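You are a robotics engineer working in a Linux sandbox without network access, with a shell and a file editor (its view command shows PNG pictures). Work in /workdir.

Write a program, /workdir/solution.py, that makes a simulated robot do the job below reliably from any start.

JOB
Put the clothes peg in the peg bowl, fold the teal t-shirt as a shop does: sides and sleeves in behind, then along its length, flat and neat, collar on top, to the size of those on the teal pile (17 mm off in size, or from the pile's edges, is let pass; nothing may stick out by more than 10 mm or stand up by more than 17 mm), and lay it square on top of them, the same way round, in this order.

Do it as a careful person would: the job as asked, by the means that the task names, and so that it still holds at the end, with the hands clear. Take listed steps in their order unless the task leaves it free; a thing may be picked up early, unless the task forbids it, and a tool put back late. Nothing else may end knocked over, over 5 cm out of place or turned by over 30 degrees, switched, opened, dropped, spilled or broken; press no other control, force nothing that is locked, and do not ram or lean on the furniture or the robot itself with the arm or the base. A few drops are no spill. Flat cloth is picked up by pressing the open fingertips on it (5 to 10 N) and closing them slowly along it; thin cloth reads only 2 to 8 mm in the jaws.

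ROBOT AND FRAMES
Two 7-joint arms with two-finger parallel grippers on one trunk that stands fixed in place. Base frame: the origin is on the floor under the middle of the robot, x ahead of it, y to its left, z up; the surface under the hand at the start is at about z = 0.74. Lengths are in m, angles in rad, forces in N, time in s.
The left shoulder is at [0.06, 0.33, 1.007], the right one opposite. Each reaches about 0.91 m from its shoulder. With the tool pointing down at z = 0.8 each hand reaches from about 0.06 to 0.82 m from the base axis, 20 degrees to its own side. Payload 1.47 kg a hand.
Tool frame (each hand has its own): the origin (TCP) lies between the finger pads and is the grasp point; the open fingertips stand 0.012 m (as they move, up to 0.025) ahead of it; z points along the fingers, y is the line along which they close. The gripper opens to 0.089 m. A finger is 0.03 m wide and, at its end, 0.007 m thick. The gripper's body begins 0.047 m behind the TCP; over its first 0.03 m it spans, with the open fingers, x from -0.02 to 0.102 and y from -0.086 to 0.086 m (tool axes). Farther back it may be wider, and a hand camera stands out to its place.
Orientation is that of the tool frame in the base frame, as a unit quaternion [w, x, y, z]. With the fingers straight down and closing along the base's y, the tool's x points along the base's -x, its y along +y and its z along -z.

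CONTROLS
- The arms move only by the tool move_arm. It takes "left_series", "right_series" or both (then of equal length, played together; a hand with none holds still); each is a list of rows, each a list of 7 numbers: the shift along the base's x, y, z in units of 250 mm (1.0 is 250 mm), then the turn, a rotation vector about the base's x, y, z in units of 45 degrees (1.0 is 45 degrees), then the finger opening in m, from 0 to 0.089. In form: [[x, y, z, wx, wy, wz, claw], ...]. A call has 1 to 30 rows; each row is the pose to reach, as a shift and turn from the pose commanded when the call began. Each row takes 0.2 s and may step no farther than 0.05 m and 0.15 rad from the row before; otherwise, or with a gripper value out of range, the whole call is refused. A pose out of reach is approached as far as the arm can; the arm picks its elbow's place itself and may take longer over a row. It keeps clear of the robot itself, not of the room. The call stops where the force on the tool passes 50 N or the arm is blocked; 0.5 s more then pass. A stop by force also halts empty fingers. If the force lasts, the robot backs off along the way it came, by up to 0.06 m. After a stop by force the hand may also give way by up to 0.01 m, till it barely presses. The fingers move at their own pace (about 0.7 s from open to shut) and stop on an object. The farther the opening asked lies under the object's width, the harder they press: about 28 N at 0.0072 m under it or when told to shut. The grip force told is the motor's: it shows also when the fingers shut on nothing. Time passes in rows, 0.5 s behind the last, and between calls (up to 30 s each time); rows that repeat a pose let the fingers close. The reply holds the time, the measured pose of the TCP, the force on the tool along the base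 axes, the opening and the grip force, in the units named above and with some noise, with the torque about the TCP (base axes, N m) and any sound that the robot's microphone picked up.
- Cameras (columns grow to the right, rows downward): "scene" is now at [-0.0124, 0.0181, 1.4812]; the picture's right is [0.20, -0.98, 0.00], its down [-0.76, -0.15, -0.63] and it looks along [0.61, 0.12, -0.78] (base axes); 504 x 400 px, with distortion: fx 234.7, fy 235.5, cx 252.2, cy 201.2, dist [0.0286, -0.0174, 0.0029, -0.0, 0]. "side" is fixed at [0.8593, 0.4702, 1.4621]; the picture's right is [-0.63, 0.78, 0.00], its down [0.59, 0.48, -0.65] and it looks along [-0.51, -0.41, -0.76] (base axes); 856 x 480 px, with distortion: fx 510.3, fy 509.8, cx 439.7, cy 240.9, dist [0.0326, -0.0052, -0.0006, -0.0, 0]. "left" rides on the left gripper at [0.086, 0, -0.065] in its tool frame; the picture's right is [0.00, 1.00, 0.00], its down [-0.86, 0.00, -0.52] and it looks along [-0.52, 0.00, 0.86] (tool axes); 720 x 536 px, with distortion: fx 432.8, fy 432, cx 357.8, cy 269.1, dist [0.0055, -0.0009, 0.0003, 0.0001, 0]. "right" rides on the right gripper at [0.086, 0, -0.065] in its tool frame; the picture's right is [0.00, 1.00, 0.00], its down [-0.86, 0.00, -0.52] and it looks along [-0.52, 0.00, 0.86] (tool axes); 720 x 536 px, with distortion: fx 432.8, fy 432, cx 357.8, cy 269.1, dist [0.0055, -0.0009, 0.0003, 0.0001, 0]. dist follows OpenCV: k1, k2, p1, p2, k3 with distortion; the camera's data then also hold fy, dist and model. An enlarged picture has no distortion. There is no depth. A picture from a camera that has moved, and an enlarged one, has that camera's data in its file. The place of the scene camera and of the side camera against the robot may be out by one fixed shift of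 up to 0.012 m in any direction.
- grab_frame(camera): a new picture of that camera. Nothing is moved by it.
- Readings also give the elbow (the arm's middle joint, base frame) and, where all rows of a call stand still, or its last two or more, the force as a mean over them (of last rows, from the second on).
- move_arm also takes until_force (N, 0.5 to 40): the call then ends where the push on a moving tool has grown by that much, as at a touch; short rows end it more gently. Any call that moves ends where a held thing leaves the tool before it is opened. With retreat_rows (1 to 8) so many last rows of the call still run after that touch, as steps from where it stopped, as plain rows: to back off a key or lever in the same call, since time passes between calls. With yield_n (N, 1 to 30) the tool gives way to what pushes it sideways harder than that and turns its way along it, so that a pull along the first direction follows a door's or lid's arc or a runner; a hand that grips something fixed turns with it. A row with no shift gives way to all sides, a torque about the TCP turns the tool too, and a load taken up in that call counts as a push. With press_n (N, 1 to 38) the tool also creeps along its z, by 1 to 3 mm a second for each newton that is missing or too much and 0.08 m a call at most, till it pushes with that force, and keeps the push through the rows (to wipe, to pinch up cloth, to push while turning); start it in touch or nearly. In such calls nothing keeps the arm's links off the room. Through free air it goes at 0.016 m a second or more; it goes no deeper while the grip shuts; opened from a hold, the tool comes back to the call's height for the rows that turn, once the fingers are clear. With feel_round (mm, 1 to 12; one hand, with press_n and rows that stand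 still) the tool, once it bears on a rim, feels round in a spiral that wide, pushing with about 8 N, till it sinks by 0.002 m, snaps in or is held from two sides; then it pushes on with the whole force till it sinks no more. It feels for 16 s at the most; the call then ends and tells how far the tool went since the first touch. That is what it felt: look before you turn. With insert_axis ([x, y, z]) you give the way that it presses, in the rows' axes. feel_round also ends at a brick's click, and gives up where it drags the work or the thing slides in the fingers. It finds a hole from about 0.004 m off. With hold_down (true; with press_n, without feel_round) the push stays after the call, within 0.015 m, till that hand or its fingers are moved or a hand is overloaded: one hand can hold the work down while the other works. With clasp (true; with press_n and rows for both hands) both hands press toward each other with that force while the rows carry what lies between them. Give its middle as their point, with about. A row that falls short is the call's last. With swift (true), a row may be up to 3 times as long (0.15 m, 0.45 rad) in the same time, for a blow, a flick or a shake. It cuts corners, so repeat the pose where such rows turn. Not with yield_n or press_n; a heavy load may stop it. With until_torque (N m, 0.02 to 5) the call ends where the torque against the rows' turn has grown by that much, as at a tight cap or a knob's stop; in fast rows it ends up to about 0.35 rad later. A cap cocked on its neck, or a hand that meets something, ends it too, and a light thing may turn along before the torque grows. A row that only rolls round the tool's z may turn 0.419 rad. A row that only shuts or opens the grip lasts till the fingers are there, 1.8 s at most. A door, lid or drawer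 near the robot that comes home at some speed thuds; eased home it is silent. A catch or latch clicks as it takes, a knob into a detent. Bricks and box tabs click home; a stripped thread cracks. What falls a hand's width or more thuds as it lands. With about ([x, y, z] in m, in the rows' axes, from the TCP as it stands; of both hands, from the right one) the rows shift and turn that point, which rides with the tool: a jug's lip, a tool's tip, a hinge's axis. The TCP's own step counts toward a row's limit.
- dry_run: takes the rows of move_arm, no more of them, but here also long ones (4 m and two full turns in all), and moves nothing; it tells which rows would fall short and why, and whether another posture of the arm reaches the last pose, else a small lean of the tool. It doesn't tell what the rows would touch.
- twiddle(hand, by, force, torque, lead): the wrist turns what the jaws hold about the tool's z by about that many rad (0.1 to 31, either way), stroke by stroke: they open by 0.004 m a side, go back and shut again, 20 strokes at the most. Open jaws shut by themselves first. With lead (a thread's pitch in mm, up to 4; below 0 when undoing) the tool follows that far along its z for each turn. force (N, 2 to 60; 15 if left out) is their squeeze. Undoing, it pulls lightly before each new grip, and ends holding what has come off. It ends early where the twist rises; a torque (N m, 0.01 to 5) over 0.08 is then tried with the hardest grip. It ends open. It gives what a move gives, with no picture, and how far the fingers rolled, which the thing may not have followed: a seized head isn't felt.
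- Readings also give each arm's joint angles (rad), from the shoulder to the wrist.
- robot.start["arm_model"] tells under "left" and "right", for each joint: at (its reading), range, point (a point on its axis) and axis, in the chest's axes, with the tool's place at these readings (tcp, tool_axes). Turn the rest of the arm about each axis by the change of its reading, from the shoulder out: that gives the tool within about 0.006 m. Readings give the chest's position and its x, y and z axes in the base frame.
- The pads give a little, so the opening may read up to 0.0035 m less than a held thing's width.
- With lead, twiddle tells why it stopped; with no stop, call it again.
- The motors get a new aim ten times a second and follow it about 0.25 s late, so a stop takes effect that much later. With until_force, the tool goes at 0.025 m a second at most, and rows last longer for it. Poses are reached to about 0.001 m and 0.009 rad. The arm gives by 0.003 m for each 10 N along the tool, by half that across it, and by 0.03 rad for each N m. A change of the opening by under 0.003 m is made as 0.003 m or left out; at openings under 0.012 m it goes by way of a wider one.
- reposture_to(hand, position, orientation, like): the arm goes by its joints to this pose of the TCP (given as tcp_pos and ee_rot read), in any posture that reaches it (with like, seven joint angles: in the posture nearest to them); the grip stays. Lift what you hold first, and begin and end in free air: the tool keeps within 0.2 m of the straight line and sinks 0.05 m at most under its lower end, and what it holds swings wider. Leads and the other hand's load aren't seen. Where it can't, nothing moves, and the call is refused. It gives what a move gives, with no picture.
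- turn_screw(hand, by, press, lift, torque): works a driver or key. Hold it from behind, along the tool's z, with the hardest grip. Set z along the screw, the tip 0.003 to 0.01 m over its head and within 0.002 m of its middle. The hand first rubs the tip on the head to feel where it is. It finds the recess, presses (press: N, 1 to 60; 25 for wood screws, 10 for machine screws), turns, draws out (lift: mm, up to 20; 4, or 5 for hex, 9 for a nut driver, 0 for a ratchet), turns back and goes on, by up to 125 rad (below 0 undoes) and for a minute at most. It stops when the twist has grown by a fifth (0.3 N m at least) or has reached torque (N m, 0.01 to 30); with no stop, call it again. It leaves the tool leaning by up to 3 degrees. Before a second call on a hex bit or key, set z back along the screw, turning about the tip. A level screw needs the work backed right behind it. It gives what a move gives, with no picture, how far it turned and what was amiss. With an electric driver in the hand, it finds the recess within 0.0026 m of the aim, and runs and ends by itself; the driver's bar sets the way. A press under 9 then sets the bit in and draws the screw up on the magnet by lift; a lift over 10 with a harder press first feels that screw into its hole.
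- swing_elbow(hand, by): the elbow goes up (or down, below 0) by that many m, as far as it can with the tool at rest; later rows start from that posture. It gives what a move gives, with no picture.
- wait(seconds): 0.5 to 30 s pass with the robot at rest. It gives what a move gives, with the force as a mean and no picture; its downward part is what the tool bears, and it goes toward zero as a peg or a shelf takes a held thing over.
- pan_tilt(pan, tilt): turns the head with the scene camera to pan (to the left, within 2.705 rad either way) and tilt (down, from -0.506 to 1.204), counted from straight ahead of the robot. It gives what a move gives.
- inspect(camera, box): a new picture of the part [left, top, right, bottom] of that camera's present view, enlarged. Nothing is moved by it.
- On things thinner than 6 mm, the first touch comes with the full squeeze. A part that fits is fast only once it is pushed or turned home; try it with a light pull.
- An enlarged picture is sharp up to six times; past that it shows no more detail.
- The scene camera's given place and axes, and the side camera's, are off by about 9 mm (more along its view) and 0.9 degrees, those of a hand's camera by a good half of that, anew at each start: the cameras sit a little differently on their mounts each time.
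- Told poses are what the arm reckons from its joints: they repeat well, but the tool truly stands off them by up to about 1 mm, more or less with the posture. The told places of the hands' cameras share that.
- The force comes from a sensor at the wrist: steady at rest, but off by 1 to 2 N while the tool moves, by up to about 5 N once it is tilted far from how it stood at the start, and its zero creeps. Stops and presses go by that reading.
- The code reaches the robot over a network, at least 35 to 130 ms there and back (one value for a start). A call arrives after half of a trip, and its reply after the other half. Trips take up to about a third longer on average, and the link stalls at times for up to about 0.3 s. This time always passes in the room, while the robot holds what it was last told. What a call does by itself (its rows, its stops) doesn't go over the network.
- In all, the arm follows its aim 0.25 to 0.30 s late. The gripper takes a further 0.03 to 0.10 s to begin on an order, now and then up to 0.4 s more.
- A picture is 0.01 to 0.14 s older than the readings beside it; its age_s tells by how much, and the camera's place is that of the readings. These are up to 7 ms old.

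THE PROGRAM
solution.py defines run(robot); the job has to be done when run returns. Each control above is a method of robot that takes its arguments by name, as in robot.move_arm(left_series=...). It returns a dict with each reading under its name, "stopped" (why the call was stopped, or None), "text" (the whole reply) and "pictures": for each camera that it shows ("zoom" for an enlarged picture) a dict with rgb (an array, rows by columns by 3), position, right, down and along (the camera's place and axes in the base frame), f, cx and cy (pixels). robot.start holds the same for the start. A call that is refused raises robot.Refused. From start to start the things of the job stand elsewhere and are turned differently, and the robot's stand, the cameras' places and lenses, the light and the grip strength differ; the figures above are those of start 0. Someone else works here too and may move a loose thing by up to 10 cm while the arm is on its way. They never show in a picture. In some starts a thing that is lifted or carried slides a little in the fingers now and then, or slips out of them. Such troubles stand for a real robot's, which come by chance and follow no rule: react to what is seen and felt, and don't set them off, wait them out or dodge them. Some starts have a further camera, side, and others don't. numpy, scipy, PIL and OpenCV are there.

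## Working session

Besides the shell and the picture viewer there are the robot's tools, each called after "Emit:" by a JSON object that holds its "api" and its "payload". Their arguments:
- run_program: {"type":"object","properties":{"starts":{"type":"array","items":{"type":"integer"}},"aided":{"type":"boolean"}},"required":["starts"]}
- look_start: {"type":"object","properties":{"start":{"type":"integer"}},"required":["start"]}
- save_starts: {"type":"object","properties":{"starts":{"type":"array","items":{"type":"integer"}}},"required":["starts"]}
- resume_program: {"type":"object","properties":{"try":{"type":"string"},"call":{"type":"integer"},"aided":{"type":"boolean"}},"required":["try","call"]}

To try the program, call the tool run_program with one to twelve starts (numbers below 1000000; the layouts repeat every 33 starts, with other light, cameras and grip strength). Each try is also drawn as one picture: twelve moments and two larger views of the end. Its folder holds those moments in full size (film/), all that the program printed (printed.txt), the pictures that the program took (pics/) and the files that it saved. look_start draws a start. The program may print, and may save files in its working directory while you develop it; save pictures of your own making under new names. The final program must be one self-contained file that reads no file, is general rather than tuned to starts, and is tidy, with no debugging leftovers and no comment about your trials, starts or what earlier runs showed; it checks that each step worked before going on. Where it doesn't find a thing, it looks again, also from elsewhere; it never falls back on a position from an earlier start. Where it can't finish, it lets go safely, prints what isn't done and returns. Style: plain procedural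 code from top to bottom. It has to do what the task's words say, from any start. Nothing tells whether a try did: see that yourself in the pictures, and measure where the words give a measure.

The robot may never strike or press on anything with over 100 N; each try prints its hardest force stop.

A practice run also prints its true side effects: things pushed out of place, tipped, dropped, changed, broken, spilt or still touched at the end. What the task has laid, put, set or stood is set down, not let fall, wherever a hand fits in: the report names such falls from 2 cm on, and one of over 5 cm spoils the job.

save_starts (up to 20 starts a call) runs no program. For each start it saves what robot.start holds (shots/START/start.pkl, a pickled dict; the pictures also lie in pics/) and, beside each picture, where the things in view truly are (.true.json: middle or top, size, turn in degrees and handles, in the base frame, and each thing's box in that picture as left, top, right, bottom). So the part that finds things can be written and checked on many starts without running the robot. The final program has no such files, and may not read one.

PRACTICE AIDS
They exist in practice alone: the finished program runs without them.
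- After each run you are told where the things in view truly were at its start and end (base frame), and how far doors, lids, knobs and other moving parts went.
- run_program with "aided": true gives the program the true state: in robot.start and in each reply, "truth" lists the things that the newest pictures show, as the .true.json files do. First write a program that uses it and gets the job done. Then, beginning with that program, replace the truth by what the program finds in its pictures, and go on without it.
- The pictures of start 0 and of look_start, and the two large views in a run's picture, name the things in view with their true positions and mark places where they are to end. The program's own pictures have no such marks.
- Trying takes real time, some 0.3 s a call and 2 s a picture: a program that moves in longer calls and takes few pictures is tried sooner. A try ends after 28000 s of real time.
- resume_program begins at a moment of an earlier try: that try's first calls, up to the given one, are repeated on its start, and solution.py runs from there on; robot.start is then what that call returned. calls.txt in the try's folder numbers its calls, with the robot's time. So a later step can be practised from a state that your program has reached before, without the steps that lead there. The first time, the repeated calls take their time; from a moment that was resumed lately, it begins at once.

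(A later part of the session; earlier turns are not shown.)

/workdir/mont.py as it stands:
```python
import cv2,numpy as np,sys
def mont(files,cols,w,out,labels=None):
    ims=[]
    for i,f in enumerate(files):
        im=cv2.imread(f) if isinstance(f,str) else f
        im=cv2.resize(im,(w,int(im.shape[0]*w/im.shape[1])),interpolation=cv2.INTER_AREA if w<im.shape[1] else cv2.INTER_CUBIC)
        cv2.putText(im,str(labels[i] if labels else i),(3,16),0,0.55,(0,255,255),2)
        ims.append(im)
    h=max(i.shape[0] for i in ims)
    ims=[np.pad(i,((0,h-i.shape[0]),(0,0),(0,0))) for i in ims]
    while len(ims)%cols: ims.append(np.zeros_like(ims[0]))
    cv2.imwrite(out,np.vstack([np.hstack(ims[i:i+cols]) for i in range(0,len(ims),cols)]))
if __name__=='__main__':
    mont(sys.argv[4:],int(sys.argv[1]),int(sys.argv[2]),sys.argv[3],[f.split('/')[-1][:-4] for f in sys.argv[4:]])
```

```bash
cd /workdir && cat src/g_fold.py; cat dev/x7.py
```

```text
# ---------------------------------------------------------------- folding

def fold_over(frame, side, edge, goal):
    """Pinch an edge of the cloth, carry it over in an arc and set it down at a goal; both are given in the frame."""
    edge, goal = to_world(frame, [edge, goal])
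    hand, way = nearer_hand(edge, goal), frame[2] - 90 * side
    clear_way(hand)
    pinch_firmly(hand, edge, way, 0.02, 0.0014)
    start, turn = tip_of(hand)[:2], down(yaw_of(hand))
    goal = goal - toward(way) * np.clip((start - edge) @ toward(way) - 0.017, -0.01, 0.02)
    parts = np.arange(1, 7) / 6
    arc = [reaching(hand, start + (goal - start) * (part + (1 - np.cos(np.pi * part)) / 2) / 2,
                    ARC * length(goal - start) * np.sin(np.pi * part) + 0.022 * part, swing(way, -35 * part) * turn)
           for part in parts]
    move({hand: arc}, step=0.03)
    let_go({hand: way}, 0.026)


def draw_flap(hand, edge, way, by):
    """Take a folded flap lightly by its free edge, without the layers under it, and draw it farther in."""
    if pinch(hand, edge, way + 180, 0.018, press=1.5, height=0.003):
        tip, ahead = tip_of(hand), level(way)
        move({hand: [pose(tip + part * by * ahead + rise * UP) for part, rise in ((0.15, 0.02), (0.6, 0.03), (1, 0.012))]},
             step=0.02)
    let_go({hand: way}, 0.026)


def see_in_frame(frame):
    """The shirt's outline in a frame of its own, from the hand that gets over it best."""
    middle = to_world(frame, [0.22, 0])
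    hand = nearer_hand(middle)
    clear_way(hand)
    shirt = see_shirt(hand, middle, None, 0.5, 0.008)
    if shirt is None:
        raise Slipped
    return to_frame(frame, shirt.outline)


def fold_side(frame, flat, side):
    """Fold one side in by the corner of its hem, and then by its sleeve."""
    corner = np.array([0.012, side * edge_at(flat, side, 0.025)])
    tip = extreme(flat[(flat[:, 0] > 0.27) & (flat[:, 0] < 0.335)], 90 * side)
    corner_goal = [corner[0] + HEM_SHIFT, side * (2 * HEM_HALF_WIDTH + 0.012) - corner[1]]
    tip_goal = [tip[0] + SHIFT, side * (2 * HALF_WIDTH + 0.003) - tip[1]]
    if HEM_FIRST:
        fold_over(frame, side, corner, corner_goal)
        outline = see_in_frame(frame)
        tip = extreme(outline[np.abs(outline[:, 0] - tip[0]) < 0.012], 90 * side)
        fold_over(frame, side, tip, tip_goal)
    else:
        fold_over(frame, side, tip, tip_goal)
        outline = see_in_frame(frame)
        corner = extreme(outline[outline[:, 0] < 0.12], 100 * side)
        if side * corner[1] > 0.115:
            fold_over(frame, side, corner + [0.008, 0], corner_goal)
    outline = see_in_frame(frame)
    note("side", side, tip, np.array([edge_at(outline, side, along) for along in (0.03, 0.1, 0.17, 0.24, 0.31, 0.38)]))


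def measure(expected, thickness=0.012):
    """The folded shirt on the table as a box, headed like the box that is expected."""
    hand = nearer_hand(expected.frame[:2])
    clear_way(hand)
    shirt = see_shirt(hand, expected.frame[:2], None, 0.28 + expected.size[0] / 2, thickness)
    if shirt is None:
        raise Slipped
    found = square_up(shirt.outline, expected.frame[2])
    found.fill = len(shirt.points) * shirt.cell ** 2 / found.size.prod()
    found.outline = shirt.outline
    note("box", found.frame, found.size, found.fill)
    return found


def slide(start, goal, height=0.0):
    """Rest the open fingers on the middle of the folded shirt, and shift and turn it from one frame to another."""
    hand = nearer_hand(start[:2], goal[:2])
    clear_way(hand)
    angle = 1.06 * (goal[2] - start[2])
    yaw = bearing(hand, goal) - angle / 2
    turn = leaned(hand, at(max(start, goal, key=lambda frame: distance(hand, frame)), height + 0.02), down(yaw))
    travel(hand, at(start, height + 0.13), turn)
    move({hand: [pose(at(start, height + 0.05), turn, 0.085)]})
    move({hand: [pose(at(start, height - 0.01))]}, step=0.01, until_force=2.5)
    tip = at(goal, tip_of(hand)[2] - TABLE_Z)
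    move({hand: [pose(tip)] + [pose(tip, leaned(hand, tip, down(yaw + angle * part))) for part in (0.5, 1)]}, step=0.012)
    move({hand: [pose(tip + 0.07 * UP, leaned(hand, tip + 0.07 * UP, turn_of(hand)))]})


def bring_to(folded, goal, slides):
    """Slide the folded shirt to a frame on the table; gives its box there."""
    for _ in range(slides):
        if length(goal[:2] - folded.frame[:2]) < 0.025 and abs(goal[2] - folded.frame[2]) < 12:
            break
        slide(folded.frame, goal)
        folded = measure(box(goal, folded.size))
    return folded


def side_by_side(heading, across=None):
    """Turns for two hands that work close together: jaws closing along a heading, wrists leaning apart.

    Their cameras face outward, but for a hand that reaches far across and so has to lean low.
    """
    return {hand: down(heading - 90 * SIDE[hand], 28) if hand == across else down(heading + 90 * SIDE[hand], -15)
            for hand in HANDS}


def pinch_both(folded, end, span, turns, **grip):
    """Pinch the folded shirt with both hands, either side of a frame that stands at one of its ends."""
    clear_way("right")
    local = to_frame(end, folded.outline)
    for hand in HANDS[::-1]:
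        across = SIDE[hand] * span / 2
        edge = local[(np.abs(local[:, 1] - across) < 0.015) & (np.abs(local[:, 0]) < 0.1), 0]
        pinch_firmly(hand, to_world(end, [np.median(edge), across]), folded.frame[2], press=7, turn=turns[hand], **grip)


def fold_length(strip):
    """Carry the hem over to the collar with both hands; gives the packet's box, headed toward the collar."""
    half, span = strip.size[0] / 2, 0.1
    reaches = [(hand, along, SIDE[hand] * 0.05, easy) for hand in HANDS for along, easy in ((-half, 0.66), (half - 0.04, 0.76))]
    strip = bring_to(strip, best_place(oblong(-half, half, 0.1, 0.02), reaches, [strip.frame[2]], strip.frame), 1)
    hem = np.array([*to_world(strip.frame, [-strip.size[0] / 2, 0]), strip.frame[2]])
    end = strip.size[0] - SHORT
    far = max(HANDS, key=lambda hand: distance(hand, to_world(hem, [end, 0])))
    turns = side_by_side(hem[2], far if distance(far, to_world(hem, [end, 0.05 * SIDE[far]])) > 0.76 else None)
    pinch_both(strip, hem, span, turns, bite=0.028, least=0.0028, width=0.05, height=0.012)
    arc = [(0.02 + (end - 0.02) * (part + (1 - np.cos(np.pi * part)) / 2) / 2,
            0.275 * end * np.sin(np.pi * part) + 0.035 * part, -20 * part) for part in np.arange(1, 9) / 8]
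    move(pair_ways(hem, span, arc, turns), step=0.03)
    need_hold(*HANDS)
    let_go({hand: hem[2] for hand in HANDS}, 0.035)
    return measure(box([*to_world(hem, [0.75 * strip.size[0], 0]), hem[2]], [0.22, 0.18]), 0.018)


def fold_shirt(shirt, frame):
    flat = to_frame(frame, shirt.outline)
    for side in (-1, 1):
        fold_side(frame, flat, side)
    return fold_length(measure(box([*to_world(frame, [0.22, 0]), frame[2]], [0.44, 0.18])))


# ---------------------------------------------------------------- onto the pile

def turn_round(packet):
    """Slide the packet to where both hands reach it, and turn it till its collar points at the robot."""
    ring = [(*(0.15 * toward(heading)), 0.005) for heading in range(0, 360, 20)]
    reaches = [(hand, 0.1, SIDE[hand] * 0.06, 0.64) for hand in HANDS]
    place = best_place(ring, reaches, np.arange(-30, 31, 10), packet.frame)
    return bring_to(packet, place + [0, 0, 180 if packet.frame[2] > place[2] else -180], 3)


def lay_on_pile(packet):
    """Lift the packet by its fold with both hands and lay it over, face up, on the pile."""
    span = 0.124
    fold = np.array([*to_world(packet.frame, [-packet.size[0] / 2, 0]), wrap(packet.frame[2] + 180)])
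    pinch_both(packet, fold, span, side_by_side(fold[2]), bite=BITE, least=0.0028, width=0.055, height=0.03)
    move(pair_ways(fold, span, [(-0.03, 0.06, 0), (-0.1, 0.18, 0), (-0.16, 0.31, 0)], side_by_side(fold[2])), step=0.03)
    need_hold(*HANDS)
    near = np.array([*to_world(ME.pile.frame, [-ME.pile.size[0] / 2, 0]), ME.pile.frame[2]])
    turns = side_by_side(near[2])
    move(pair_ways(near, span, [(0.225, PILE_HEIGHT + 0.27, 0)], turns), step=0.03)
    need_hold(*HANDS)
    command("wait", seconds=0.6)
    path = [(0.225, 0.225, 0), (0.185, 0.19, 10), (0.115, 0.14, 20), (0.055, 0.08, 30), (0.02, 0.035, 35), (0.005, 0.018, 35)]
    move(pair_ways(near, span, [(along, PILE_HEIGHT + height, tilt) for along, height, tilt in path], turns), step=0.025)
    let_go({hand: near[2] + 180 for hand in HANDS}, 0.035)
V=START//33
ROUNDS=9; HEM_FIRST=V%3!=2; ARC=(0.35,0.45,0.35)[V%3]; HEM_SHIFT=(0,-0.008,0)[V%3]; SHIFT=(0.0,0.012,0.006)[V%3]; SHORT=(-0.012,0.0,-0.006)[V%3]; BITE=(0.032,0.024,0.028)[V%3]
@guarded
def run(robot):
    begin(robot); survey(); stow_peg(); save(); mark('peg')
    shirt,frame=spread_shirt(); tshirt()
    packet=turn_round(fold_shirt(shirt,frame)); tshirt()
    lay_on_pile(packet); finish()
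```

```bash
cd /workdir && cat src/d_cloth.py; cat dev/dbg.py
```

```text
# ---------------------------------------------------------------- seeing the shirt

def behind_pile(view, chart):
    """The cells of a map that the pile covers in this picture."""
    drop = view.place[2] - TABLE_Z
    return np.any([outside(ME.pile, chart.xy + (view.place[:2] - chart.xy) * height / drop) < 0.014
                   for height in (0, PILE_HEIGHT)], axis=0)


def shirt_in(chart, near):
    """The patch of teal cloth, with its print, that lies nearest to a spot."""
    cloth = ndimage.binary_fill_holes(closed(chart.teal | (opened(chart.white, 3) & grown(chart.teal, 4)), 1))
    cloth |= chart.white & ndimage.binary_fill_holes(closed(chart.teal, 0.03 / chart.cell))
    parts = blobs(opened(cloth, 0.003 / chart.cell), chart.cell, 0.004)
    return min(parts, key=lambda blob: np.percentile(length(chart.xy[blob] - near), 10)) if parts else None


def rough_shirt():
    """The shirt's middle as the head camera shows it."""
    for hand in HANDS:
        clear_way(hand)
    for _ in head_views():
        view = picture("scene")
        chart = plan_view(view, ME.table.frame[:2], 0.85, 0.004, 0.015)
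        chart.teal &= (outside(ME.table, chart.xy) < 0.01) & (outside(ME.pile, chart.xy) > 0.035)
        parts = blobs(opened(chart.teal, 2), chart.cell, 0.006)
        if parts:
            return chart.xy[parts[0]].mean(0)
    raise Unfinished("the shirt was not found")


def see_shirt(hand, near, yaw=None, height=0.5, thickness=0.004, whole=True):
    """A map of the shirt from as many pictures as it takes to show all of it, or None."""
    chart, spot = None, near
    for _ in range(4):
        view = look(hand, spot, yaw, height)
        new = plan_view(view, near, 0.6, 0.0015, thickness)
        new.teal &= ~behind_pile(view, new)
        new.white &= outside(ME.table, new.xy) < -0.012
        if chart is not None:
            for name in ("teal", "white", "bright", "seen"):
                setattr(new, name, np.where(chart.seen, getattr(chart, name), getattr(new, name)))
        chart = new
        chart.cloth = shirt_in(chart, near)
        if chart.cloth is None:
            return None
        cut = blobs(grown(chart.cloth, 4) & ~chart.seen, chart.cell, 0)
        if not cut or not whole:
            break
        spot = chart.xy[cut[0]].mean(0)
    chart.outline = border(chart, chart.cloth)
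    chart.points = chart.xy[chart.cloth]
    return chart


def extreme(outline, heading, near=None, within=0.06):
    """The outline's point that lies farthest along a heading, of all or of those round a spot."""
    if near is not None:
        gaps = length(outline - near)
        outline = outline[gaps < max(within, gaps.min() + 0.02)]
    depth = outline @ toward(heading)
    return outline[(depth > depth.max() - 0.002) & (length(outline - outline[depth.argmax()]) < 0.02)].mean(0)


def inward_at(shirt, tip, radius=0.04):
    return heading_of(shirt.points[length(shirt.points - tip) < radius].mean(0) - tip)


def inside_shape(half, points, margin=0.0):
    """How deep points lie inside a symmetric shape given by its left half, less a margin."""
    corners = np.array(half + [(along, -across) for along, across in half[::-1]], np.float32) * 1000
    flat = np.reshape(points, (-1, 2)) * 1000
    depth = [cv2.pointPolygonTest(corners, (float(u), float(v)), True) for u, v in flat]
    return np.reshape(depth, np.shape(points)[:-1]) / 1000 - margin


def find_hem(shirt, expected):
    """A free hem, as a square end of the right width: a frame from its middle into the shirt, or None."""
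    best, hem = 0.022, None
    for heading in expected + np.arange(-20, 21, 10):
        corners = [extreme(shirt.outline, heading + 135 * side) for side in (1, -1)]
        width = length(corners[0] - corners[1])
        frame = np.array([*np.mean(corners, 0), wrap(heading_of(corners[0] - corners[1]) - 90)])
        local = to_frame(frame, shirt.outline)
        along, across = local[local[:, 0] < 0.13].T
        misfit = np.minimum(np.abs(along), np.abs(np.abs(across) - width / 2)).mean() + 0.12 * abs(width - HEM_WIDTH)
        if misfit < best and abs(wrap(frame[2] - expected)) < 30:
            best, hem = misfit, frame
    note("hem", hem, best)
    return hem


def hem_corner(shirt, hem, side):
    return extreme(shirt.outline, hem[2] + 135 * side, to_world(hem, [0, side * HEM_WIDTH / 2]))


def unevenness(shirt, hem):
    """The area by which the cloth differs from a shirt that lies flat from that hem; its sleeves may be tucked in."""
    frame = least_squares(lambda frame: inside_shape(SHIRT_SHAPE, to_frame(frame, shirt.outline[::4])), hem,
                          loss="cauchy", f_scale=0.006, x_scale=[0.01, 0.01, 2], diff_step=1e-3).x
    local, cloth = to_frame(frame, shirt.xy[::4, ::4]), shirt.cloth[::4, ::4]
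    near = length(local - [0.22, 0]) < 0.42
    missing = (inside_shape(BODY_SHAPE, local[near], 0.012) > 0) & ~cloth[near]
    extra = (inside_shape(SHIRT_SHAPE, local[near], -0.015) < 0) & cloth[near]
    return (missing.sum() + extra.sum()) * (4 * shirt.cell) ** 2


def true_axis(shirt, frame):
    """The frame of a flat shirt, set to run from midway between its sides at the hem to the middle of its collar."""
    local = to_frame(frame, shirt.outline)
    hem = np.mean([edge_at(local, 1, along) - edge_at(local, -1, along) for along in (0.04, 0.07, 0.1)]) / 2
    across = np.arange(-0.14, 0.14, 0.002)
    top = np.array([edge_at(local[:, ::-1], 1, spot, 0.002) for spot in across])
    fits = []
    for middle in np.arange(-0.05, 0.05, 0.001):
        near = np.abs(across - middle) < 0.085
        rest = top[near] - np.interp(np.abs(across[near] - middle), *NECK_SHAPE)
        line = np.polyfit(across[near] - middle, rest, 1)
        fits.append((np.abs(rest - np.polyval(line, across[near] - middle)).mean(), line[1], middle))
    misfit, *neck = min(fits)
    turn = heading_of(neck - np.array([0.07, hem]))
    start = np.array([*to_world(frame, [0.07, hem]), frame[2] + turn])
    local = to_frame(start, shirt.outline)
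    hem_edge = np.median(local[(local[:, 0] < 0) & (np.abs(local[:, 1]) < 0.1), 0])
    note("neck", np.array(neck), misfit, turn)
    return np.array([*to_world(start, [hem_edge, 0]), start[2]])


def edge_at(local, side, along, within=0.015):
    """How far an outline, given in a frame, stands out to one side at that place along the frame."""
    across = side * local[np.abs(local[:, 0] - along) < within, 1]
    return across.max() if len(across) else 0.0


# ---------------------------------------------------------------- choosing places

def clearance(points):
    """How far points on the table are from the pile, the bowl and the table's edge."""
    return np.minimum(leeway(points), -outside(ME.table, points))


def best_place(footprint, reaches, headings, near=None):
    """The frame in which a footprint lies clearest and the hands get to their points with least strain.

    The footprint has rows (along, across, margin), reaches have (hand, along, across, easy distance).
    """
    spots = np.mgrid[0.1:0.95:0.01, -0.7:1.0:0.01].reshape(2, -1).T
    best, footprint = (np.inf, None), np.array(footprint)
    for heading in headings:
        turned = np.array([0, 0, heading])
        spans = np.array([distance(hand, spots + to_world(turned, point)) for hand, *point, _ in reaches])
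        nearest = np.array([np.minimum(*(distance(hand, spots + to_world(turned, point)) for hand in HANDS))
                            for _, *point, _ in reaches])
        strain = np.maximum(spans - np.array([reach[3] for reach in reaches])[:, None], 0.28 - nearest)
        tried, strain = spots[strain.max(0) < 0.2], strain[:, strain.max(0) < 0.2]
        if not len(tried):
            continue
        cramp = footprint[:, 2] - clearance(tried[:, None] + to_world(turned, footprint[:, :2]))
        cost = np.exp(strain / 0.03).sum(0) + np.exp(cramp.max(1) / 0.008)
        if near is not None:
            cost += 2 * length(tried - near[:2]) + 0.003 * abs(wrap(heading - near[2]))
        if cost.min() < best[0]:
            best = cost.min(), np.array([*tried[cost.argmin()], heading])
    return best[1]


def oblong(back, front, half, margin):
    return [(along, across, margin) for along in np.linspace(back, front, 8) for across in np.linspace(-half, half, 6)]


# ---------------------------------------------------------------- handling cloth

class Slipped(Exception):
    """The cloth is not in a hand that should hold it."""


def holds(hand):
    return ME.claw[hand] == 0 and 0.0012 < jaws(hand) < 0.02


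def need_hold(*hands):
    if not all(holds(hand) for hand in hands):
        raise Slipped


def pinch_stance(hand, spot, inward, width):
    """The closing direction nearest to the one wished, and the tool's turn, with which the hand gets at a spot.

    Both fingertips have to stand on the table, so the tool may lean only across that direction.
    """
    veer, flip, lean = np.mgrid[-90:91:10, -90:91:180, -45:61:3].reshape(3, -1)
    closing = inward + veer
    turns = down(closing + flip, lean)
    sides = [spot + toward(closing) * along + toward(closing + 90) * across
             for along in (0.04, 0.02 - width - 0.025) for across in (-0.016, 0.016)]
    cramp = np.maximum(0.008 - leeway(np.array(sides)), 0).max(0)
    backward = np.maximum(np.abs(wrap(closing + flip - bearing(hand, spot))) - 100, 0)
    cost = 3500 * (faults(hand, at(spot, 0.003), turns) + 2 * cramp) + np.abs(veer) + 0.6 * np.abs(lean) + 0.1 * backward
    return closing[cost.argmin()], turns[int(cost.argmin())]


def pinch(hand, edge, inward, bite=0.02, width=0.04, press=5, height=0.0, turn=None):
    """Set one fingertip on the cloth, that far in from its edge, and shut the other against it."""
    spot, closing = edge + 0.008 * toward(inward), inward
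    if turn is None:
        spot += toward(inward) * np.clip(0.024 - leeway(spot), 0, 0.02)
        closing, turn = pinch_stance(hand, spot, inward, width)
    tip = at(spot, height + 0.009) + level(closing) * (bite - 0.008 - width / 2)
    turn = leaned(hand, tip, turn)
    travel(hand, tip + 0.11 * UP, turn)
    if not move({hand: [pose(tip + 0.05 * UP, turn, width), pose(tip + 0.008 * UP)]}):
        return False
    if press > 3:
        move({hand: [pose(at(tip, -0.008))]}, step=0.01, until_force=3.5)
        tip = tip_of(hand)
    shutting = [pose(tip + level(closing) * (width - max(gap, 0.004)) / 2, claw=gap) for gap in np.linspace(width, 0, 5)[1:]]
    move({hand: [pose(tip)] * 3 + shutting}, press_n=press)
    return holds(hand)


def pinch_firmly(hand, edge, inward, bite=0.018, least=0.0019, **grip):
    """Pinch, and pinch again farther in till enough cloth is in the jaws."""
    for deeper in (0, 0.005, 0.012):
        if pinch(hand, edge + deeper / 2 * toward(inward), inward, bite + deeper / 2, **grip) and jaws(hand) > least:
            return
        let_go({hand: inward + 180})
    raise Slipped


def yaw_of(hand):
    """The heading of the hand's camera side, were its fingers swung straight down."""
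    axis = turn_of(hand).apply(UP)
    return heading_of((swing(heading_of(axis), -lean_of(turn_of(hand), heading_of(axis))) * turn_of(hand)).apply([1, 0, 0]))


def reaching(hand, xy, height, turn=None, claw=None):
    """A way point with the tool turned as given, or in line with the arm, and leaned as reach asks."""
    tip = at(xy, height)
    return pose(tip, leaned(hand, tip, turn or down(bearing(hand, tip))), claw)


def pair_ways(frame, span, path, turns=None):
    """Way points for both hands side by side, from rows of (along, height, tilt of the tips ahead)."""
    ways = {}
    for hand in HANDS:
        spots = [to_world(frame, [along, SIDE[hand] * span / 2]) for along, _, _ in path]
        turn = turns[hand] if turns else down(bearing(hand, spots[-1]))
        ways[hand] = [reaching(hand, spot, height, swing(frame[2], tilt) * turn)
                      for spot, (_, height, tilt) in zip(spots, path)]
    return ways


def let_go(headings, claw=0.03):
    """Open on the spot and draw the fingers off the cloth, each hand toward its heading."""
    ways = {}
    for hand, heading in headings.items():
        tip, turn, away = tip_of(hand), turn_of(hand), level(heading)
        clear = tip + 0.015 * away - 0.04 * turn.apply(UP)
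        ways[hand] = [pose(point, leaned(hand, point, turn), claw) for point in
                      (tip + 0.005 * (away + UP), tip + 0.009 * (away + UP), clear, clear + 0.07 * UP)]
    move(ways, step=0.025)


# ---- DEV
import os, re, builtins, time, pickle
RUN = int(re.findall(r'runs/(\d+)_', os.getcwd())[0]) if 'runs/' in os.getcwd() else 0
START = int(re.findall(r'start(\d+)', os.getcwd())[0]) if 'start' in os.getcwd() else 0
T0 = time.time(); TR = {}
def log(*a):
    if 'runs' not in os.getcwd(): return builtins.print(*a)
    with open('log.txt', 'a') as f: builtins.print(*[np.round(x, 3).tolist() if isinstance(x, np.ndarray) else (round(x, 4) if isinstance(x, float) else x) for x in a], file=f)
def say(tag='', hs=HANDS):
    r = ME.now
    ex = [l[:110] for l in r['text'].split('\n') if not l.startswith(('time', 'left_', 'right_', 'chest', 'head', 'taken')) and 'joints allow' not in l]
    log(f"[{time.time()-T0:.0f}s sim {r['time']:.1f}] {tag}", ' | '.join(f"{h[0]} {np.round(tip_of(h),3).tolist()} F{np.round(force_on(h),1).tolist()} w{jaws(h)}" for h in hs), ex or '')
def picture(camera):
    r = ME.robot.grab_frame(camera=camera)
    for t in r.get('truth') or []: TR[t['name'] + ('' if t['name'] != 'folded teal t-shirt' or t['centre'][2] > 0.76 else ' low')] = t
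    return remounted(camera, r['pictures'][camera], ME.mount.get(camera, np.zeros(6)))
def tshirt(tag=''):
    t = TR.get('teal t-shirt')
    if t: log('   T', tag, t['own_corners'], t['neck'], t['lies_open'], t['top_z'])
    return t
_command = command
def command(name, **a):
    try: r = _command(name, **a)
    except ME.robot.Refused as e:
        log('REFUSED', name, str(e)[:300]); raise
    if name in ('move_arm', 'reposture_to') and ('out of reach' in r['text'] or (r['stopped'] and 'until_force' not in a)): say('!! ' + name+' '+str(r['stopped'])[:60])
    return r
def save(): pickle.dump(dict(table=ME.table,pile=ME.pile,bowl=ME.bowl,mount=ME.mount,wood=ME.wood),open('lay.pkl','wb'))
def mark(tag):
    log(f'MARK {tag} t={ME.now["time"]:.1f} real={time.time()-T0:.0f}', *(f"{h[0]}{np.round(tip_of(h),3).tolist()} w{jaws(h)}" for h in HANDS)); tshirt()
def keep(tag,chart=None):
    pass
_see=see_shirt
NSEE=[0]
def see_shirt(hand,near,*a,**k):
    global LASTV
    c=_see(hand,near,*a,**k); NSEE[0]+=1
    if c is not None:
        m=(c.points.max(0)+c.points.min(0))/2; r=max(0.2,np.ptp(c.points,axis=0).max()/2+0.04); px=420; res=2*r/px; s=-np.arange(-r,r,res)[:px]
        X,Y=np.meshgrid(m[0]+s,m[1]+s,indexing='ij'); uv=project(LASTV,np.stack([X,Y,np.full_like(X,0.744)],-1)).astype(np.float32)
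        im=cv2.remap(LASTV.rgb[...,::-1].copy(),uv,None,cv2.INTER_CUBIC); im=(255*(im/255.)**(1/1.3)).astype(np.uint8)
        f=lambda p:(int(round((m[1]+r-p[1])/res)),int(round((m[0]+r-p[0])/res)))
        for p in c.outline[::6]: im[min(max(f(p)[1],0),px-1),min(max(f(p)[0],0),px-1)]=(0,255,255)
        for x in np.arange(np.ceil((m[0]-r)/.1)*.1,m[0]+r,.1):
            cv2.putText(im,f'{x:.1f}',(0,f((x,0))[1]+4),0,0.4,(0,0,160),1)
            for y in np.arange(np.ceil((m[1]-r)/.1)*.1,m[1]+r,.1): cv2.circle(im,f((x,y)),1,(0,0,255),-1)
        for y in np.arange(np.ceil((m[1]-r)/.1)*.1,m[1]+r,.1): cv2.putText(im,f'{y:.1f}',(f((0,y))[0]-10,px-4),0,0.4,(0,0,160),1)
        t=TR.get('teal t-shirt')
        if t:
            for k,p in enumerate(t['own_corners']+[t['neck']]): cv2.putText(im,'ABbaN'[k],f(p),0,0.45,(255,255,255),1); cv2.circle(im,f(p),1,(255,255,255),-1)
        SEE[:]=[im,f,f'see{NSEE[0]:02d}.jpg']; cv2.imwrite(SEE[2],im)
    return c
SEE=[]
_look=look
def look(*a,**k):
    global LASTV
    LASTV=_look(*a,**k); return LASTV
_pinch=pinch
def pinch(hand,edge,inward,*a,**k):
    ok=_pinch(hand,edge,inward,*a,**k); log('  pinch',hand[0],np.round(edge,3),round(inward),'->',np.round(tip_of(hand),3),'F',force_on(hand)[2],'w',jaws(hand))
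    if SEE: im,f,n=SEE; cv2.arrowedLine(im,f(edge-0.02*toward(inward)),f(edge),(0,200,0) if ok else (0,0,255),1,tipLength=0.4); cv2.imwrite(n,im)
    return ok
def hung(place): pass
def note(*a): log(f'  [{ME.now["time"]:.0f}]',*a)
def traced(name):
    f=globals()[name]
    def g(*a,**k):
        try: r=f(*a,**k)
        except Slipped: log('SLIPPED in',name,*(f"{h[0]}{np.round(tip_of(h),3).tolist()} w{jaws(h)}" for h in HANDS)); raise
        log(f'{name} t={ME.now["time"]:.1f} real={time.time()-T0:.0f}', r if isinstance(r,(float,np.ndarray,bool,np.bool_)) else '')
        return r
    globals()[name]=g
for _n in 'pull_taut trail lay_by_ends lay_by_hem spread_shirt fold_side fold_length turn_round lay_on_pile'.split(): traced(_n)
def zoom(cam,c,r,h=0.0,name=None):
    v=picture(cam)
    uv=project(v,np.array([[c[0]+a,c[1]+b,TABLE_Z+h] for a in(-r,r) for b in(-r,r)])); H,W=v.rgb.shape[:2]
    z=ME.robot.inspect(camera=cam,box=[int(max(0,uv[:,0].min())),int(max(0,uv[:,1].min())),int(min(W,uv[:,0].max())),int(min(H,uv[:,1].max()))])
    im=z['pictures']['zoom']['rgb'][...,::-1]; NSEE[0]+=1; cv2.imwrite(f'see{NSEE[0]:02d}.jpg',cv2.resize(im,None,fx=500/im.shape[1],fy=500/im.shape[1],interpolation=cv2.INTER_AREA))

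def guarded(f):
    import traceback
    def run(robot):
        try: f(robot)
        except Exception: log('CRASH',' | '.join(l.strip() for l in traceback.format_exc().split(chr(10)) if 'File' in l or l[:1] not in ' T')[-500:].replace('File "/',''))
    return run
def finish():
    h=nearer_hand(ME.pile.frame[:2]); clear_way(h); look(h,ME.pile.frame[:2],None,0.42); park(h); zoom('scene',ME.pile.frame[:2],0.15,0.05); mark('end'); log('pile',ME.pile.frame,ME.pile.size)
    pickle.dump(dict(pile=ME.pile),open('end.pkl','wb'))
```

```bash
cd /workdir && cat src/f_unfold.py; cat sees.py fin.py lg.sh dev/b.sh
```

```text
# ---------------------------------------------------------------- spreading the shirt

def find_shirt():
    """Look for the shirt wherever it lies, and map it from above."""
    for _ in range(3):
        middle = rough_shirt()
        shirt = see_shirt("left" if distance("left", middle) < 0.8 else nearer_hand(middle), middle)
        if shirt is not None:
            return shirt
    raise Unfinished("the shirt was not found")


def shows_print(shirt, hem):
    chest = outside(box([*to_world(hem, [0.22, 0]), hem[2]], [0.2, 0.2]), shirt.xy) < 0
    return opened(shirt.white & chest & ~grown(~shirt.cloth, 6), 2).sum() * shirt.cell ** 2 > 0.001


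def take_tips(tips, inwards, height=0.0):
    """Pinch a tip of the shirt with each hand; gives their yaws, counted from the way in which the pair faces."""
    order = sorted(HANDS, key=lambda hand: -tips[hand][0])
    clear_way(order[0])
    for hand in order:
        pinch_firmly(hand, tips[hand], inwards[hand], height=height)
    return {hand: yaw_of(hand) - heading_of(tips["left"] - tips["right"]) + 90 for hand in HANDS}


def pull_taut(frame, spans, turns, hang):
    """Draw the hands apart till the cloth between them pulls; gives the span at which it just does."""
    pulls = []
    for span in spans:
        move(pair_ways(frame, span, hang, turns))
        pulls.append((force_on("right") - force_on("left"))[:2] @ toward(frame[2] + 90))
        if pulls[-1] > np.median(pulls[:-1] or pulls) + 1.3:
            return span - 0.005
    return spans[-1]


def lay_down(place, spans, depth, yaws):
    """Hang the shirt from both hands, lay it toward the robot and let go, the hands either side of a place."""
    hang, turns = [(0.6 * depth, depth + 0.05, 20)], {hand: down(place[2] + yaws[hand]) for hand in HANDS}
    move({hand: [reaching(hand, tip_of(hand), 0.2, turn_of(hand))] for hand in HANDS})
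    move(pair_ways(place, spans[0], [(0.5 * depth, 0.8 * depth, 10)] + hang, turns))
    need_hold(*HANDS)
    span = pull_taut(place, spans, turns, hang)
    move(pair_ways(place, span, [(depth - 0.01, depth + 0.03, 30)], turns), step=0.03)
    command("wait", seconds=0.6)
    path = [(depth - 0.025, depth - 0.01, 30), (0.8 * depth, 0.82 * depth, 30),
            (0.49 * depth, 0.47 * depth, 30), (0.10, 0.08, 35), (0.04, 0.025, 35), (0, 0.008, 35)]
    move(pair_ways(place, span, path, turns), step=0.035)
    need_hold(*HANDS)
    let_go({hand: place[2] + 140 * SIDE[hand] for hand in HANDS})


def lay_place(footprint, half, depth, pinches, headings):
    """Where to lay the shirt down, given the places at which the hands are to pinch it next."""
    reaches = [(hand, along, SIDE[hand] * half, easy) for hand in HANDS for along, easy in ((0, 0.68), (depth, 0.83))]
    return best_place(footprint, reaches + [(*point, 0.68) for point in pinches], headings)


def flat_place():
    sleeves = [(along, side * across, 0.0) for side in (1, -1) for along, across in ((0.33, 0.22), (0.24, 0.195), (0.39, 0.2))]
    return lay_place(oblong(0, 0.44, 0.16, 0.018) + sleeves, 0.145, 0.45, [], np.arange(-40, 41, 5))


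def trail(hand, side):
    """Lift the cloth that a hand holds and trail it along the table toward one side; gives that lane."""
    ahead = HANDS[side < 0]
    reaches = [(other(ahead), 0, 0, 0.6), (hand, 0, 0, 0.72), (hand, 0.48, 0, 0.7), (ahead, 0.48, 0, 0.6)]
    lane = best_place(oblong(-0.02, 0.4, 0.09, 0.03) + oblong(0.4, 0.5, 0.03, 0.05), reaches, side * np.arange(45, 136, 15))
    tip = tip_of(hand)
    middle = (tip[:2] + to_world(lane, [0.1, 0])) / 2
    move({hand: [reaching(hand, spot, max(height, tip[2] - TABLE_Z), down(yaw_of(hand))) for spot, height in
                 ((tip, 0.1), (middle, 0.35), (middle, 0.55), (to_world(lane, [-0.03, 0]), 0.56))]})
    need_hold(hand)
    move({hand: [reaching(hand, to_world(lane, [along, 0]), height)
                 for along, height in ((-0.01, 0.5), (0.1, 0.39), (0.3, 0.18), (0.43, 0.05), (0.48, 0.012))]}, step=0.035)
    let_go({hand: lane[2]})
    return lane


def string_out(shirt, heading):
    """Take the shirt by the tip that lies toward a heading, and trail it to the right."""
    tip = extreme(shirt.outline, heading)
    hand = "left" if distance("left", tip) < 0.84 else nearer_hand(tip)
    clear_way(hand)
    pinch_firmly(hand, tip, inward_at(shirt, tip), 0.022, height=0.012)
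    return trail(hand, -1)


def lay_by_ends(shirt, tips):
    """Lay the shirt down by two far ends; where these are its sleeves, its hem comes to lie free at the far side."""
    yaws = take_tips(tips, {hand: inward_at(shirt, tips[hand], 0.035) for hand in HANDS}, 0.01)
    cloth = oblong(0.03, 0.31, 0.165, 0.025) + oblong(0.27, 0.31, 0.165, 0.06)
    place = lay_place(cloth + oblong(0.045, 0.12, 0.25, 0.04), 0.22, 0.32,
                      [(hand, 0.3, 0.15 * SIDE[hand]) for hand in HANDS], np.arange(-50, 51, 10))
    lay_down(place, np.arange(0.36, 0.53, 0.015), 0.32, yaws)
    return place


def lay_by_hem(hem, corners, place):
    slants = {hand: wrap(heading_of(corners[other(hand)] - corners[hand]) - hem[2]) / 2 for hand in HANDS}
    yaws = take_tips(corners, {hand: hem[2] + slants[hand] for hand in HANDS})
    lay_down(place, np.arange(0.255, 0.315, 0.01), 0.45, yaws)


def uncrossed(first, second):
    """Two tips shared out to the hands, or None where the arms would not reach them side by side."""
    tips = dict(zip(HANDS, sorted((first, second), key=lambda tip: -tip[1])))
    handy = abs(heading_of(tips["left"] - tips["right"]) - 90) < 68
    return tips if handy and all(distance(hand, tips[hand]) < 0.87 for hand in HANDS) else None


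def farthest_tips(shirt, laid):
    """Of a shirt that was laid by its ends: the tip that hung lowest, and the end that is farther from it."""
    deep = extreme(shirt.outline, laid[2])
    return deep, max((extreme(shirt.outline, laid[2] + 110 * side) for side in (1, -1)), key=lambda end: length(end - deep))


def spread_shirt():
    """Work on the shirt till it lies flat on its face, hem toward the robot; gives its map and frame.

    The heap is strung out, laid by its two ends till the hem lies free, and then laid by the hem.
    """
    place, step, laid, repeats, heaps = flat_place(), None, None, 0, 0
    for _ in range(ROUNDS):
        shirt, last, tips = find_shirt(), step, None
        hem = find_hem(shirt, place[2] if last == "hem" else laid[2] + 180) if last in ("hem", "ends") else None
        spread = last == "hem" and hem is not None
        face_up = spread and shows_print(shirt, hem)
        note("spread", last, repeats, face_up, None if hem is None else unevenness(shirt, hem))
        if last == "string":
            step, tips = "ends", uncrossed(extreme(shirt.outline, laid[2]), extreme(shirt.outline, laid[2] + 180))
        elif spread and not face_up and repeats > 1 and unevenness(shirt, hem) < 0.002:
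            return shirt, true_axis(shirt, hem)
        elif hem is not None and not face_up:
            step, tips = "hem", uncrossed(hem_corner(shirt, hem, 1), hem_corner(shirt, hem, -1))
        elif last == "ends":
            step, tips = "ends", uncrossed(*farthest_tips(shirt, laid))
        repeats = repeats + 1 if step == last else 1
        try:
            if tips is None or repeats > 3:
                heaps = 0 if spread else heaps + 1
                heading = hem[2] + (75 if face_up else -75) if spread else -40 + 137 * max(heaps - 2, 0)
                step, laid = "string", string_out(shirt, heading)
            elif step == "ends":
                laid = lay_by_ends(shirt, tips)
            else:
                lay_by_hem(hem, tips, place)
        except Slipped:
            laid = set_down()
            step = None if laid is None else "string"
    raise Unfinished("the shirt could not be spread flat")


def set_down():
    """After a slip, trail what a hand still holds toward its own side; gives that lane, if any."""
    keeper = next((hand for hand in HANDS if holds(hand)), None)
    for hand in HANDS:
        if hand != keeper:
            let_go({hand: 90 * SIDE[hand]}, 0.05)
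            park(hand)
    try:
        return None if keeper is None else trail(keeper, SIDE[keeper])
    except Slipped:
        return set_down()
"""sees.py run px cols [pattern] [starts] : montage of the see*.jpg of a batch"""
import sys,glob,re
from mont import mont
run,px,cols=sys.argv[1],int(sys.argv[2]),int(sys.argv[3]); sel=sys.argv[4] if len(sys.argv)>4 else ':'
fs=[]
for r in run.split(','):
  for d in sorted(glob.glob(f'runs/{r}_start*'),key=lambda d:int(d.split('start')[1])):
    if len(sys.argv)>5 and d.split('start')[1] not in sys.argv[5].split(','): continue
    a=sorted(glob.glob(d+'/see*.jpg'))
    fs+=eval(f'a[{sel}]') if ':' in sel else [a[int(i)] for i in sel.split(',') if -len(a)<=int(i)<len(a)]
mont(fs,cols,px,'v/a.png',[f.split('start')[1].replace('/see',':')[:-4] for f in fs])
"""fin.py run px cols [starts]: last hand picture in the pile's frame"""
from off import *
ims=[]; px=int(sys.argv[2])
for d in sorted(glob.glob(f'runs/{sys.argv[1]}_start*'),key=lambda d:int(d.split('start')[1])):
    s=d.split('start')[1]
    if len(sys.argv)>4 and s not in sys.argv[4].split(','): continue
    lay=pickle.load(open(d+'/lay.pkl','rb')); P=lay['pile']
    try: P=pickle.load(open(d+'/end.pkl','rb'))['pile']
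    except Exception: pass
    fs=sorted(glob.glob(d+'/pics/*_left.png')+glob.glob(d+'/pics/*_right.png'))
    v=min((load(f,lay['mount'].get(f[:-4].split('_')[-1])) for f in fs[-1:]),key=lambda v:length(v.place[:2]-P.frame[:2]))
    g=np.linspace(0.16,-0.16,px); U,V=np.meshgrid(g,g,indexing='ij')
    uv=project(v,np.dstack([to_world(P.frame,np.stack([U,V],-1)),np.full(U.shape,0.797)])).astype(np.float32)
    im=cv2.remap(v.rgb[...,::-1].copy(),uv,None,cv2.INTER_CUBIC); im=np.uint8(255*(im/255.)**(1/1.3))
    f=lambda u,w:(int(round((0.16-w)/0.32*px)),int(round((0.16-u)/0.32*px)))
    for m,c in((0,(0,255,255)),(0.017,(0,0,255))):
        a,b=0.111+m,0.091+m
        for su in(1,-1):
            for sv in(1,-1): cv2.polylines(im,[np.array([f(su*(a-0.02),sv*b),f(su*a,sv*b),f(su*a,sv*(b-0.02))])],False,c,1)
    cv2.putText(im,s,(3,18),0,0.6,(0,255,255),2); ims.append(im)
c=int(sys.argv[3]); ims+=[ims[0]*0]*(-len(ims)%c)
cv2.imwrite('v/a.png',np.vstack([np.hstack(ims[i:i+c]) for i in range(0,len(ims),c)]))
#!/bin/bash
# lg.sh run : one line per start of the spreading log
for d in $(ls -d runs/$1_start* | sort -t t -k3 -n); do echo -n "${d#*start}: "; grep -E "spread |!!|SLIP|CRASH|pull_taut|REFUS" $d/log.txt | sed -E 's/pull_taut t=[0-9.]* real=[0-9]*/sp/; s/^ *\[[0-9]+\] spread //; s/ False//; s/ None$//; s/SLIPPED in ([a-z_]*).*w([0-9.]+) r.*w([0-9.]+)/SLIP \1 \2 \3/; s/^\[[0-9]+s sim ([0-9]+)[.0-9]*\] !! (.{45}).*/!!\1 \2/' | cut -c1-70 | tr '\n' ';' | cut -c1-600; echo; done
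#!/bin/bash
# b.sh exp.py : src/*.py + dbg + experiment -> solution.py
cd /workdir; cat src/*.py dev/dbg.py "$@" > solution.py; python3 -m py_compile solution.py
```

```bash
cd /workdir && python3 sees.py 051 240 8 "-9:" 13,17,70,4,37,46,50; for s in 13 17 70 4 37 46 50; do echo == $s; grep -E "side|box|neck" runs/051_start$s/log.txt | cut -c1-200; done
```

```text
== 13
  [282] neck [0.439, 0.009] 0.001 0.7012
  [321] side -1 [0.306, -0.194] [0.07, 0.081, 0.086, 0.087, 0.081, 0.071]
fold_side t=321.1 real=946 
  [356] side 1 [0.286, 0.169] [0.07, 0.077, 0.082, 0.084, 0.082, 0.072]
fold_side t=356.0 real=1059 
  [357] box [0.548, 0.17, -10.541] [0.44, 0.17] 0.8792
  [371] box [0.541, 0.054, -11.135] [0.44, 0.168] 0.8724
  [404] box [0.702, 0.027, -4.35] [0.23, 0.175] 0.8082
  [427] box [0.458, 0.047, 157.188] [0.237, 0.177] 0.8106
  [438] box [0.448, 0.039, 166.15] [0.237, 0.178] 0.815
== 17
  [273] neck [0.413, 0.027] 0.0013 3.6829
  [310] side -1 [0.302, -0.181] [0.073, 0.081, 0.081, 0.075, 0.071, 0.063]
fold_side t=310.1 real=1011 
  [342] side 1 [0.288, 0.17] [0.068, 0.081, 0.084, 0.086, 0.079, 0.065]
fold_side t=342.5 real=1128 
  [344] box [0.547, 0.363, -23.801] [0.416, 0.167] 0.8845
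  [357] box [0.524, 0.271, -26.722] [0.421, 0.171] 0.8545
  [389] box [0.649, 0.208, -21.914] [0.214, 0.174] 0.8207
  [410] box [0.428, 0.23, 152.144] [0.214, 0.175] 0.849
== 70
  [278] neck [0.432, 0.009] 0.0013 1.4867
  [305] side -1 [0.289, -0.203] [0.103, 0.084, 0.068, 0.07, 0.073, 0.075]
fold_side t=305.1 real=979 
  [323] side 1 [0.309, 0.202] [0.115, 0.111, 0.103, 0.101, 0.096, 0.091]
fold_side t=323.4 real=1050 
  [325] box [0.586, 0.337, -20.546] [0.432, 0.219] 0.7726
  [337] box [0.583, 0.253, -20.902] [0.427, 0.219] 0.7757
  [371] box [0.715, 0.203, -26.853] [0.225, 0.213] 0.7957
  [395] box [0.479, 0.212, 137.407] [0.228, 0.219] 0.7872
  [407] box [0.47, 0.196, 143.065] [0.232, 0.22] 0.7783
== 4
  [398] neck [0.42, -0.005] 0.0016 -1.1192
  [438] side -1 [0.284, -0.161] [0.069, 0.078, 0.08, 0.077, 0.07, 0.058]
fold_side t=438.2 real=1452 
  [472] side 1 [0.322, 0.16] [0.074, 0.076, 0.077, 0.077, 0.069, 0.06]
fold_side t=471.9 real=1552 
  [473] box [0.579, 0.334, -20.308] [0.423, 0.156] 0.887
  [488] box [0.579, 0.236, -19.535] [0.418, 0.16] 0.8653
  [521] box [0.737, 0.184, -14.631] [0.225, 0.162] 0.8062
  [544] box [0.473, 0.206, 144.105] [0.233, 0.165] 0.8123
== 37
  [268] neck [0.409, 0.043] 0.0011 6.2452
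  [309] side -1 [0.292, -0.174] [0.068, 0.067, 0.066, 0.067, 0.062, 0.053]
fold_side t=309.2 real=1014 
  [349] side 1 [0.318, 0.165] [0.075, 0.077, 0.08, 0.082, 0.081, 0.075]
fold_side t=349.3 real=1163 
  [350] box [0.586, 0.366, -11.32] [0.431, 0.149] 0.9139
  [364] box [0.556, 0.231, -11.41] [0.429, 0.161] 0.8381
  [398] box [0.702, 0.205, -5.52] [0.223, 0.152] 0.8766
  [422] box [0.481, 0.215, 146.142] [0.226, 0.153] 0.9065
== 46
  [322] neck [0.423, 0.022] 0.0012 3.4643
  [361] side -1 [0.323, -0.168] [0.064, 0.062, 0.059, 0.055, 0.053, 0.045]
fold_side t=360.6 real=1238 
  [411] side 1 [0.317, 0.185] [0.08, 0.086, 0.088, 0.088, 0.083, 0.08]
fold_side t=410.9 real=1413 
  [412] box [0.54, 0.17, -11.133] [0.435, 0.157] 0.8539
  [426] box [0.541, 0.062, -13.71] [0.427, 0.159] 0.8635
  [461] box [0.679, 0.025, -11.304] [0.218, 0.16] 0.8686
  [482] box [0.448, 0.036, -182.136] [0.22, 0.162] 0.8806
== 50
  [328] neck [0.407, 0.044] 0.0013 6.2136
  [368] side -1 [0.285, -0.187] [0.068, 0.067, 0.071, 0.071, 0.072, 0.069]
fold_side t=367.9 real=1203 
  [401] side 1 [0.284, 0.15] [0.071, 0.08, 0.083, 0.08, 0.075, 0.06]
fold_side t=400.6 real=1318 
  [402] box [0.551, 0.383, -23.098] [0.42, 0.158] 0.8699
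  [415] box [0.527, 0.277, -27.132] [0.423, 0.173] 0.8294
  [458] box [0.644, 0.223, -17.754] [0.209, 0.167] 0.8396
  [479] box [0.424, 0.194, 145.187] [0.216, 0.173] 0.8316
```

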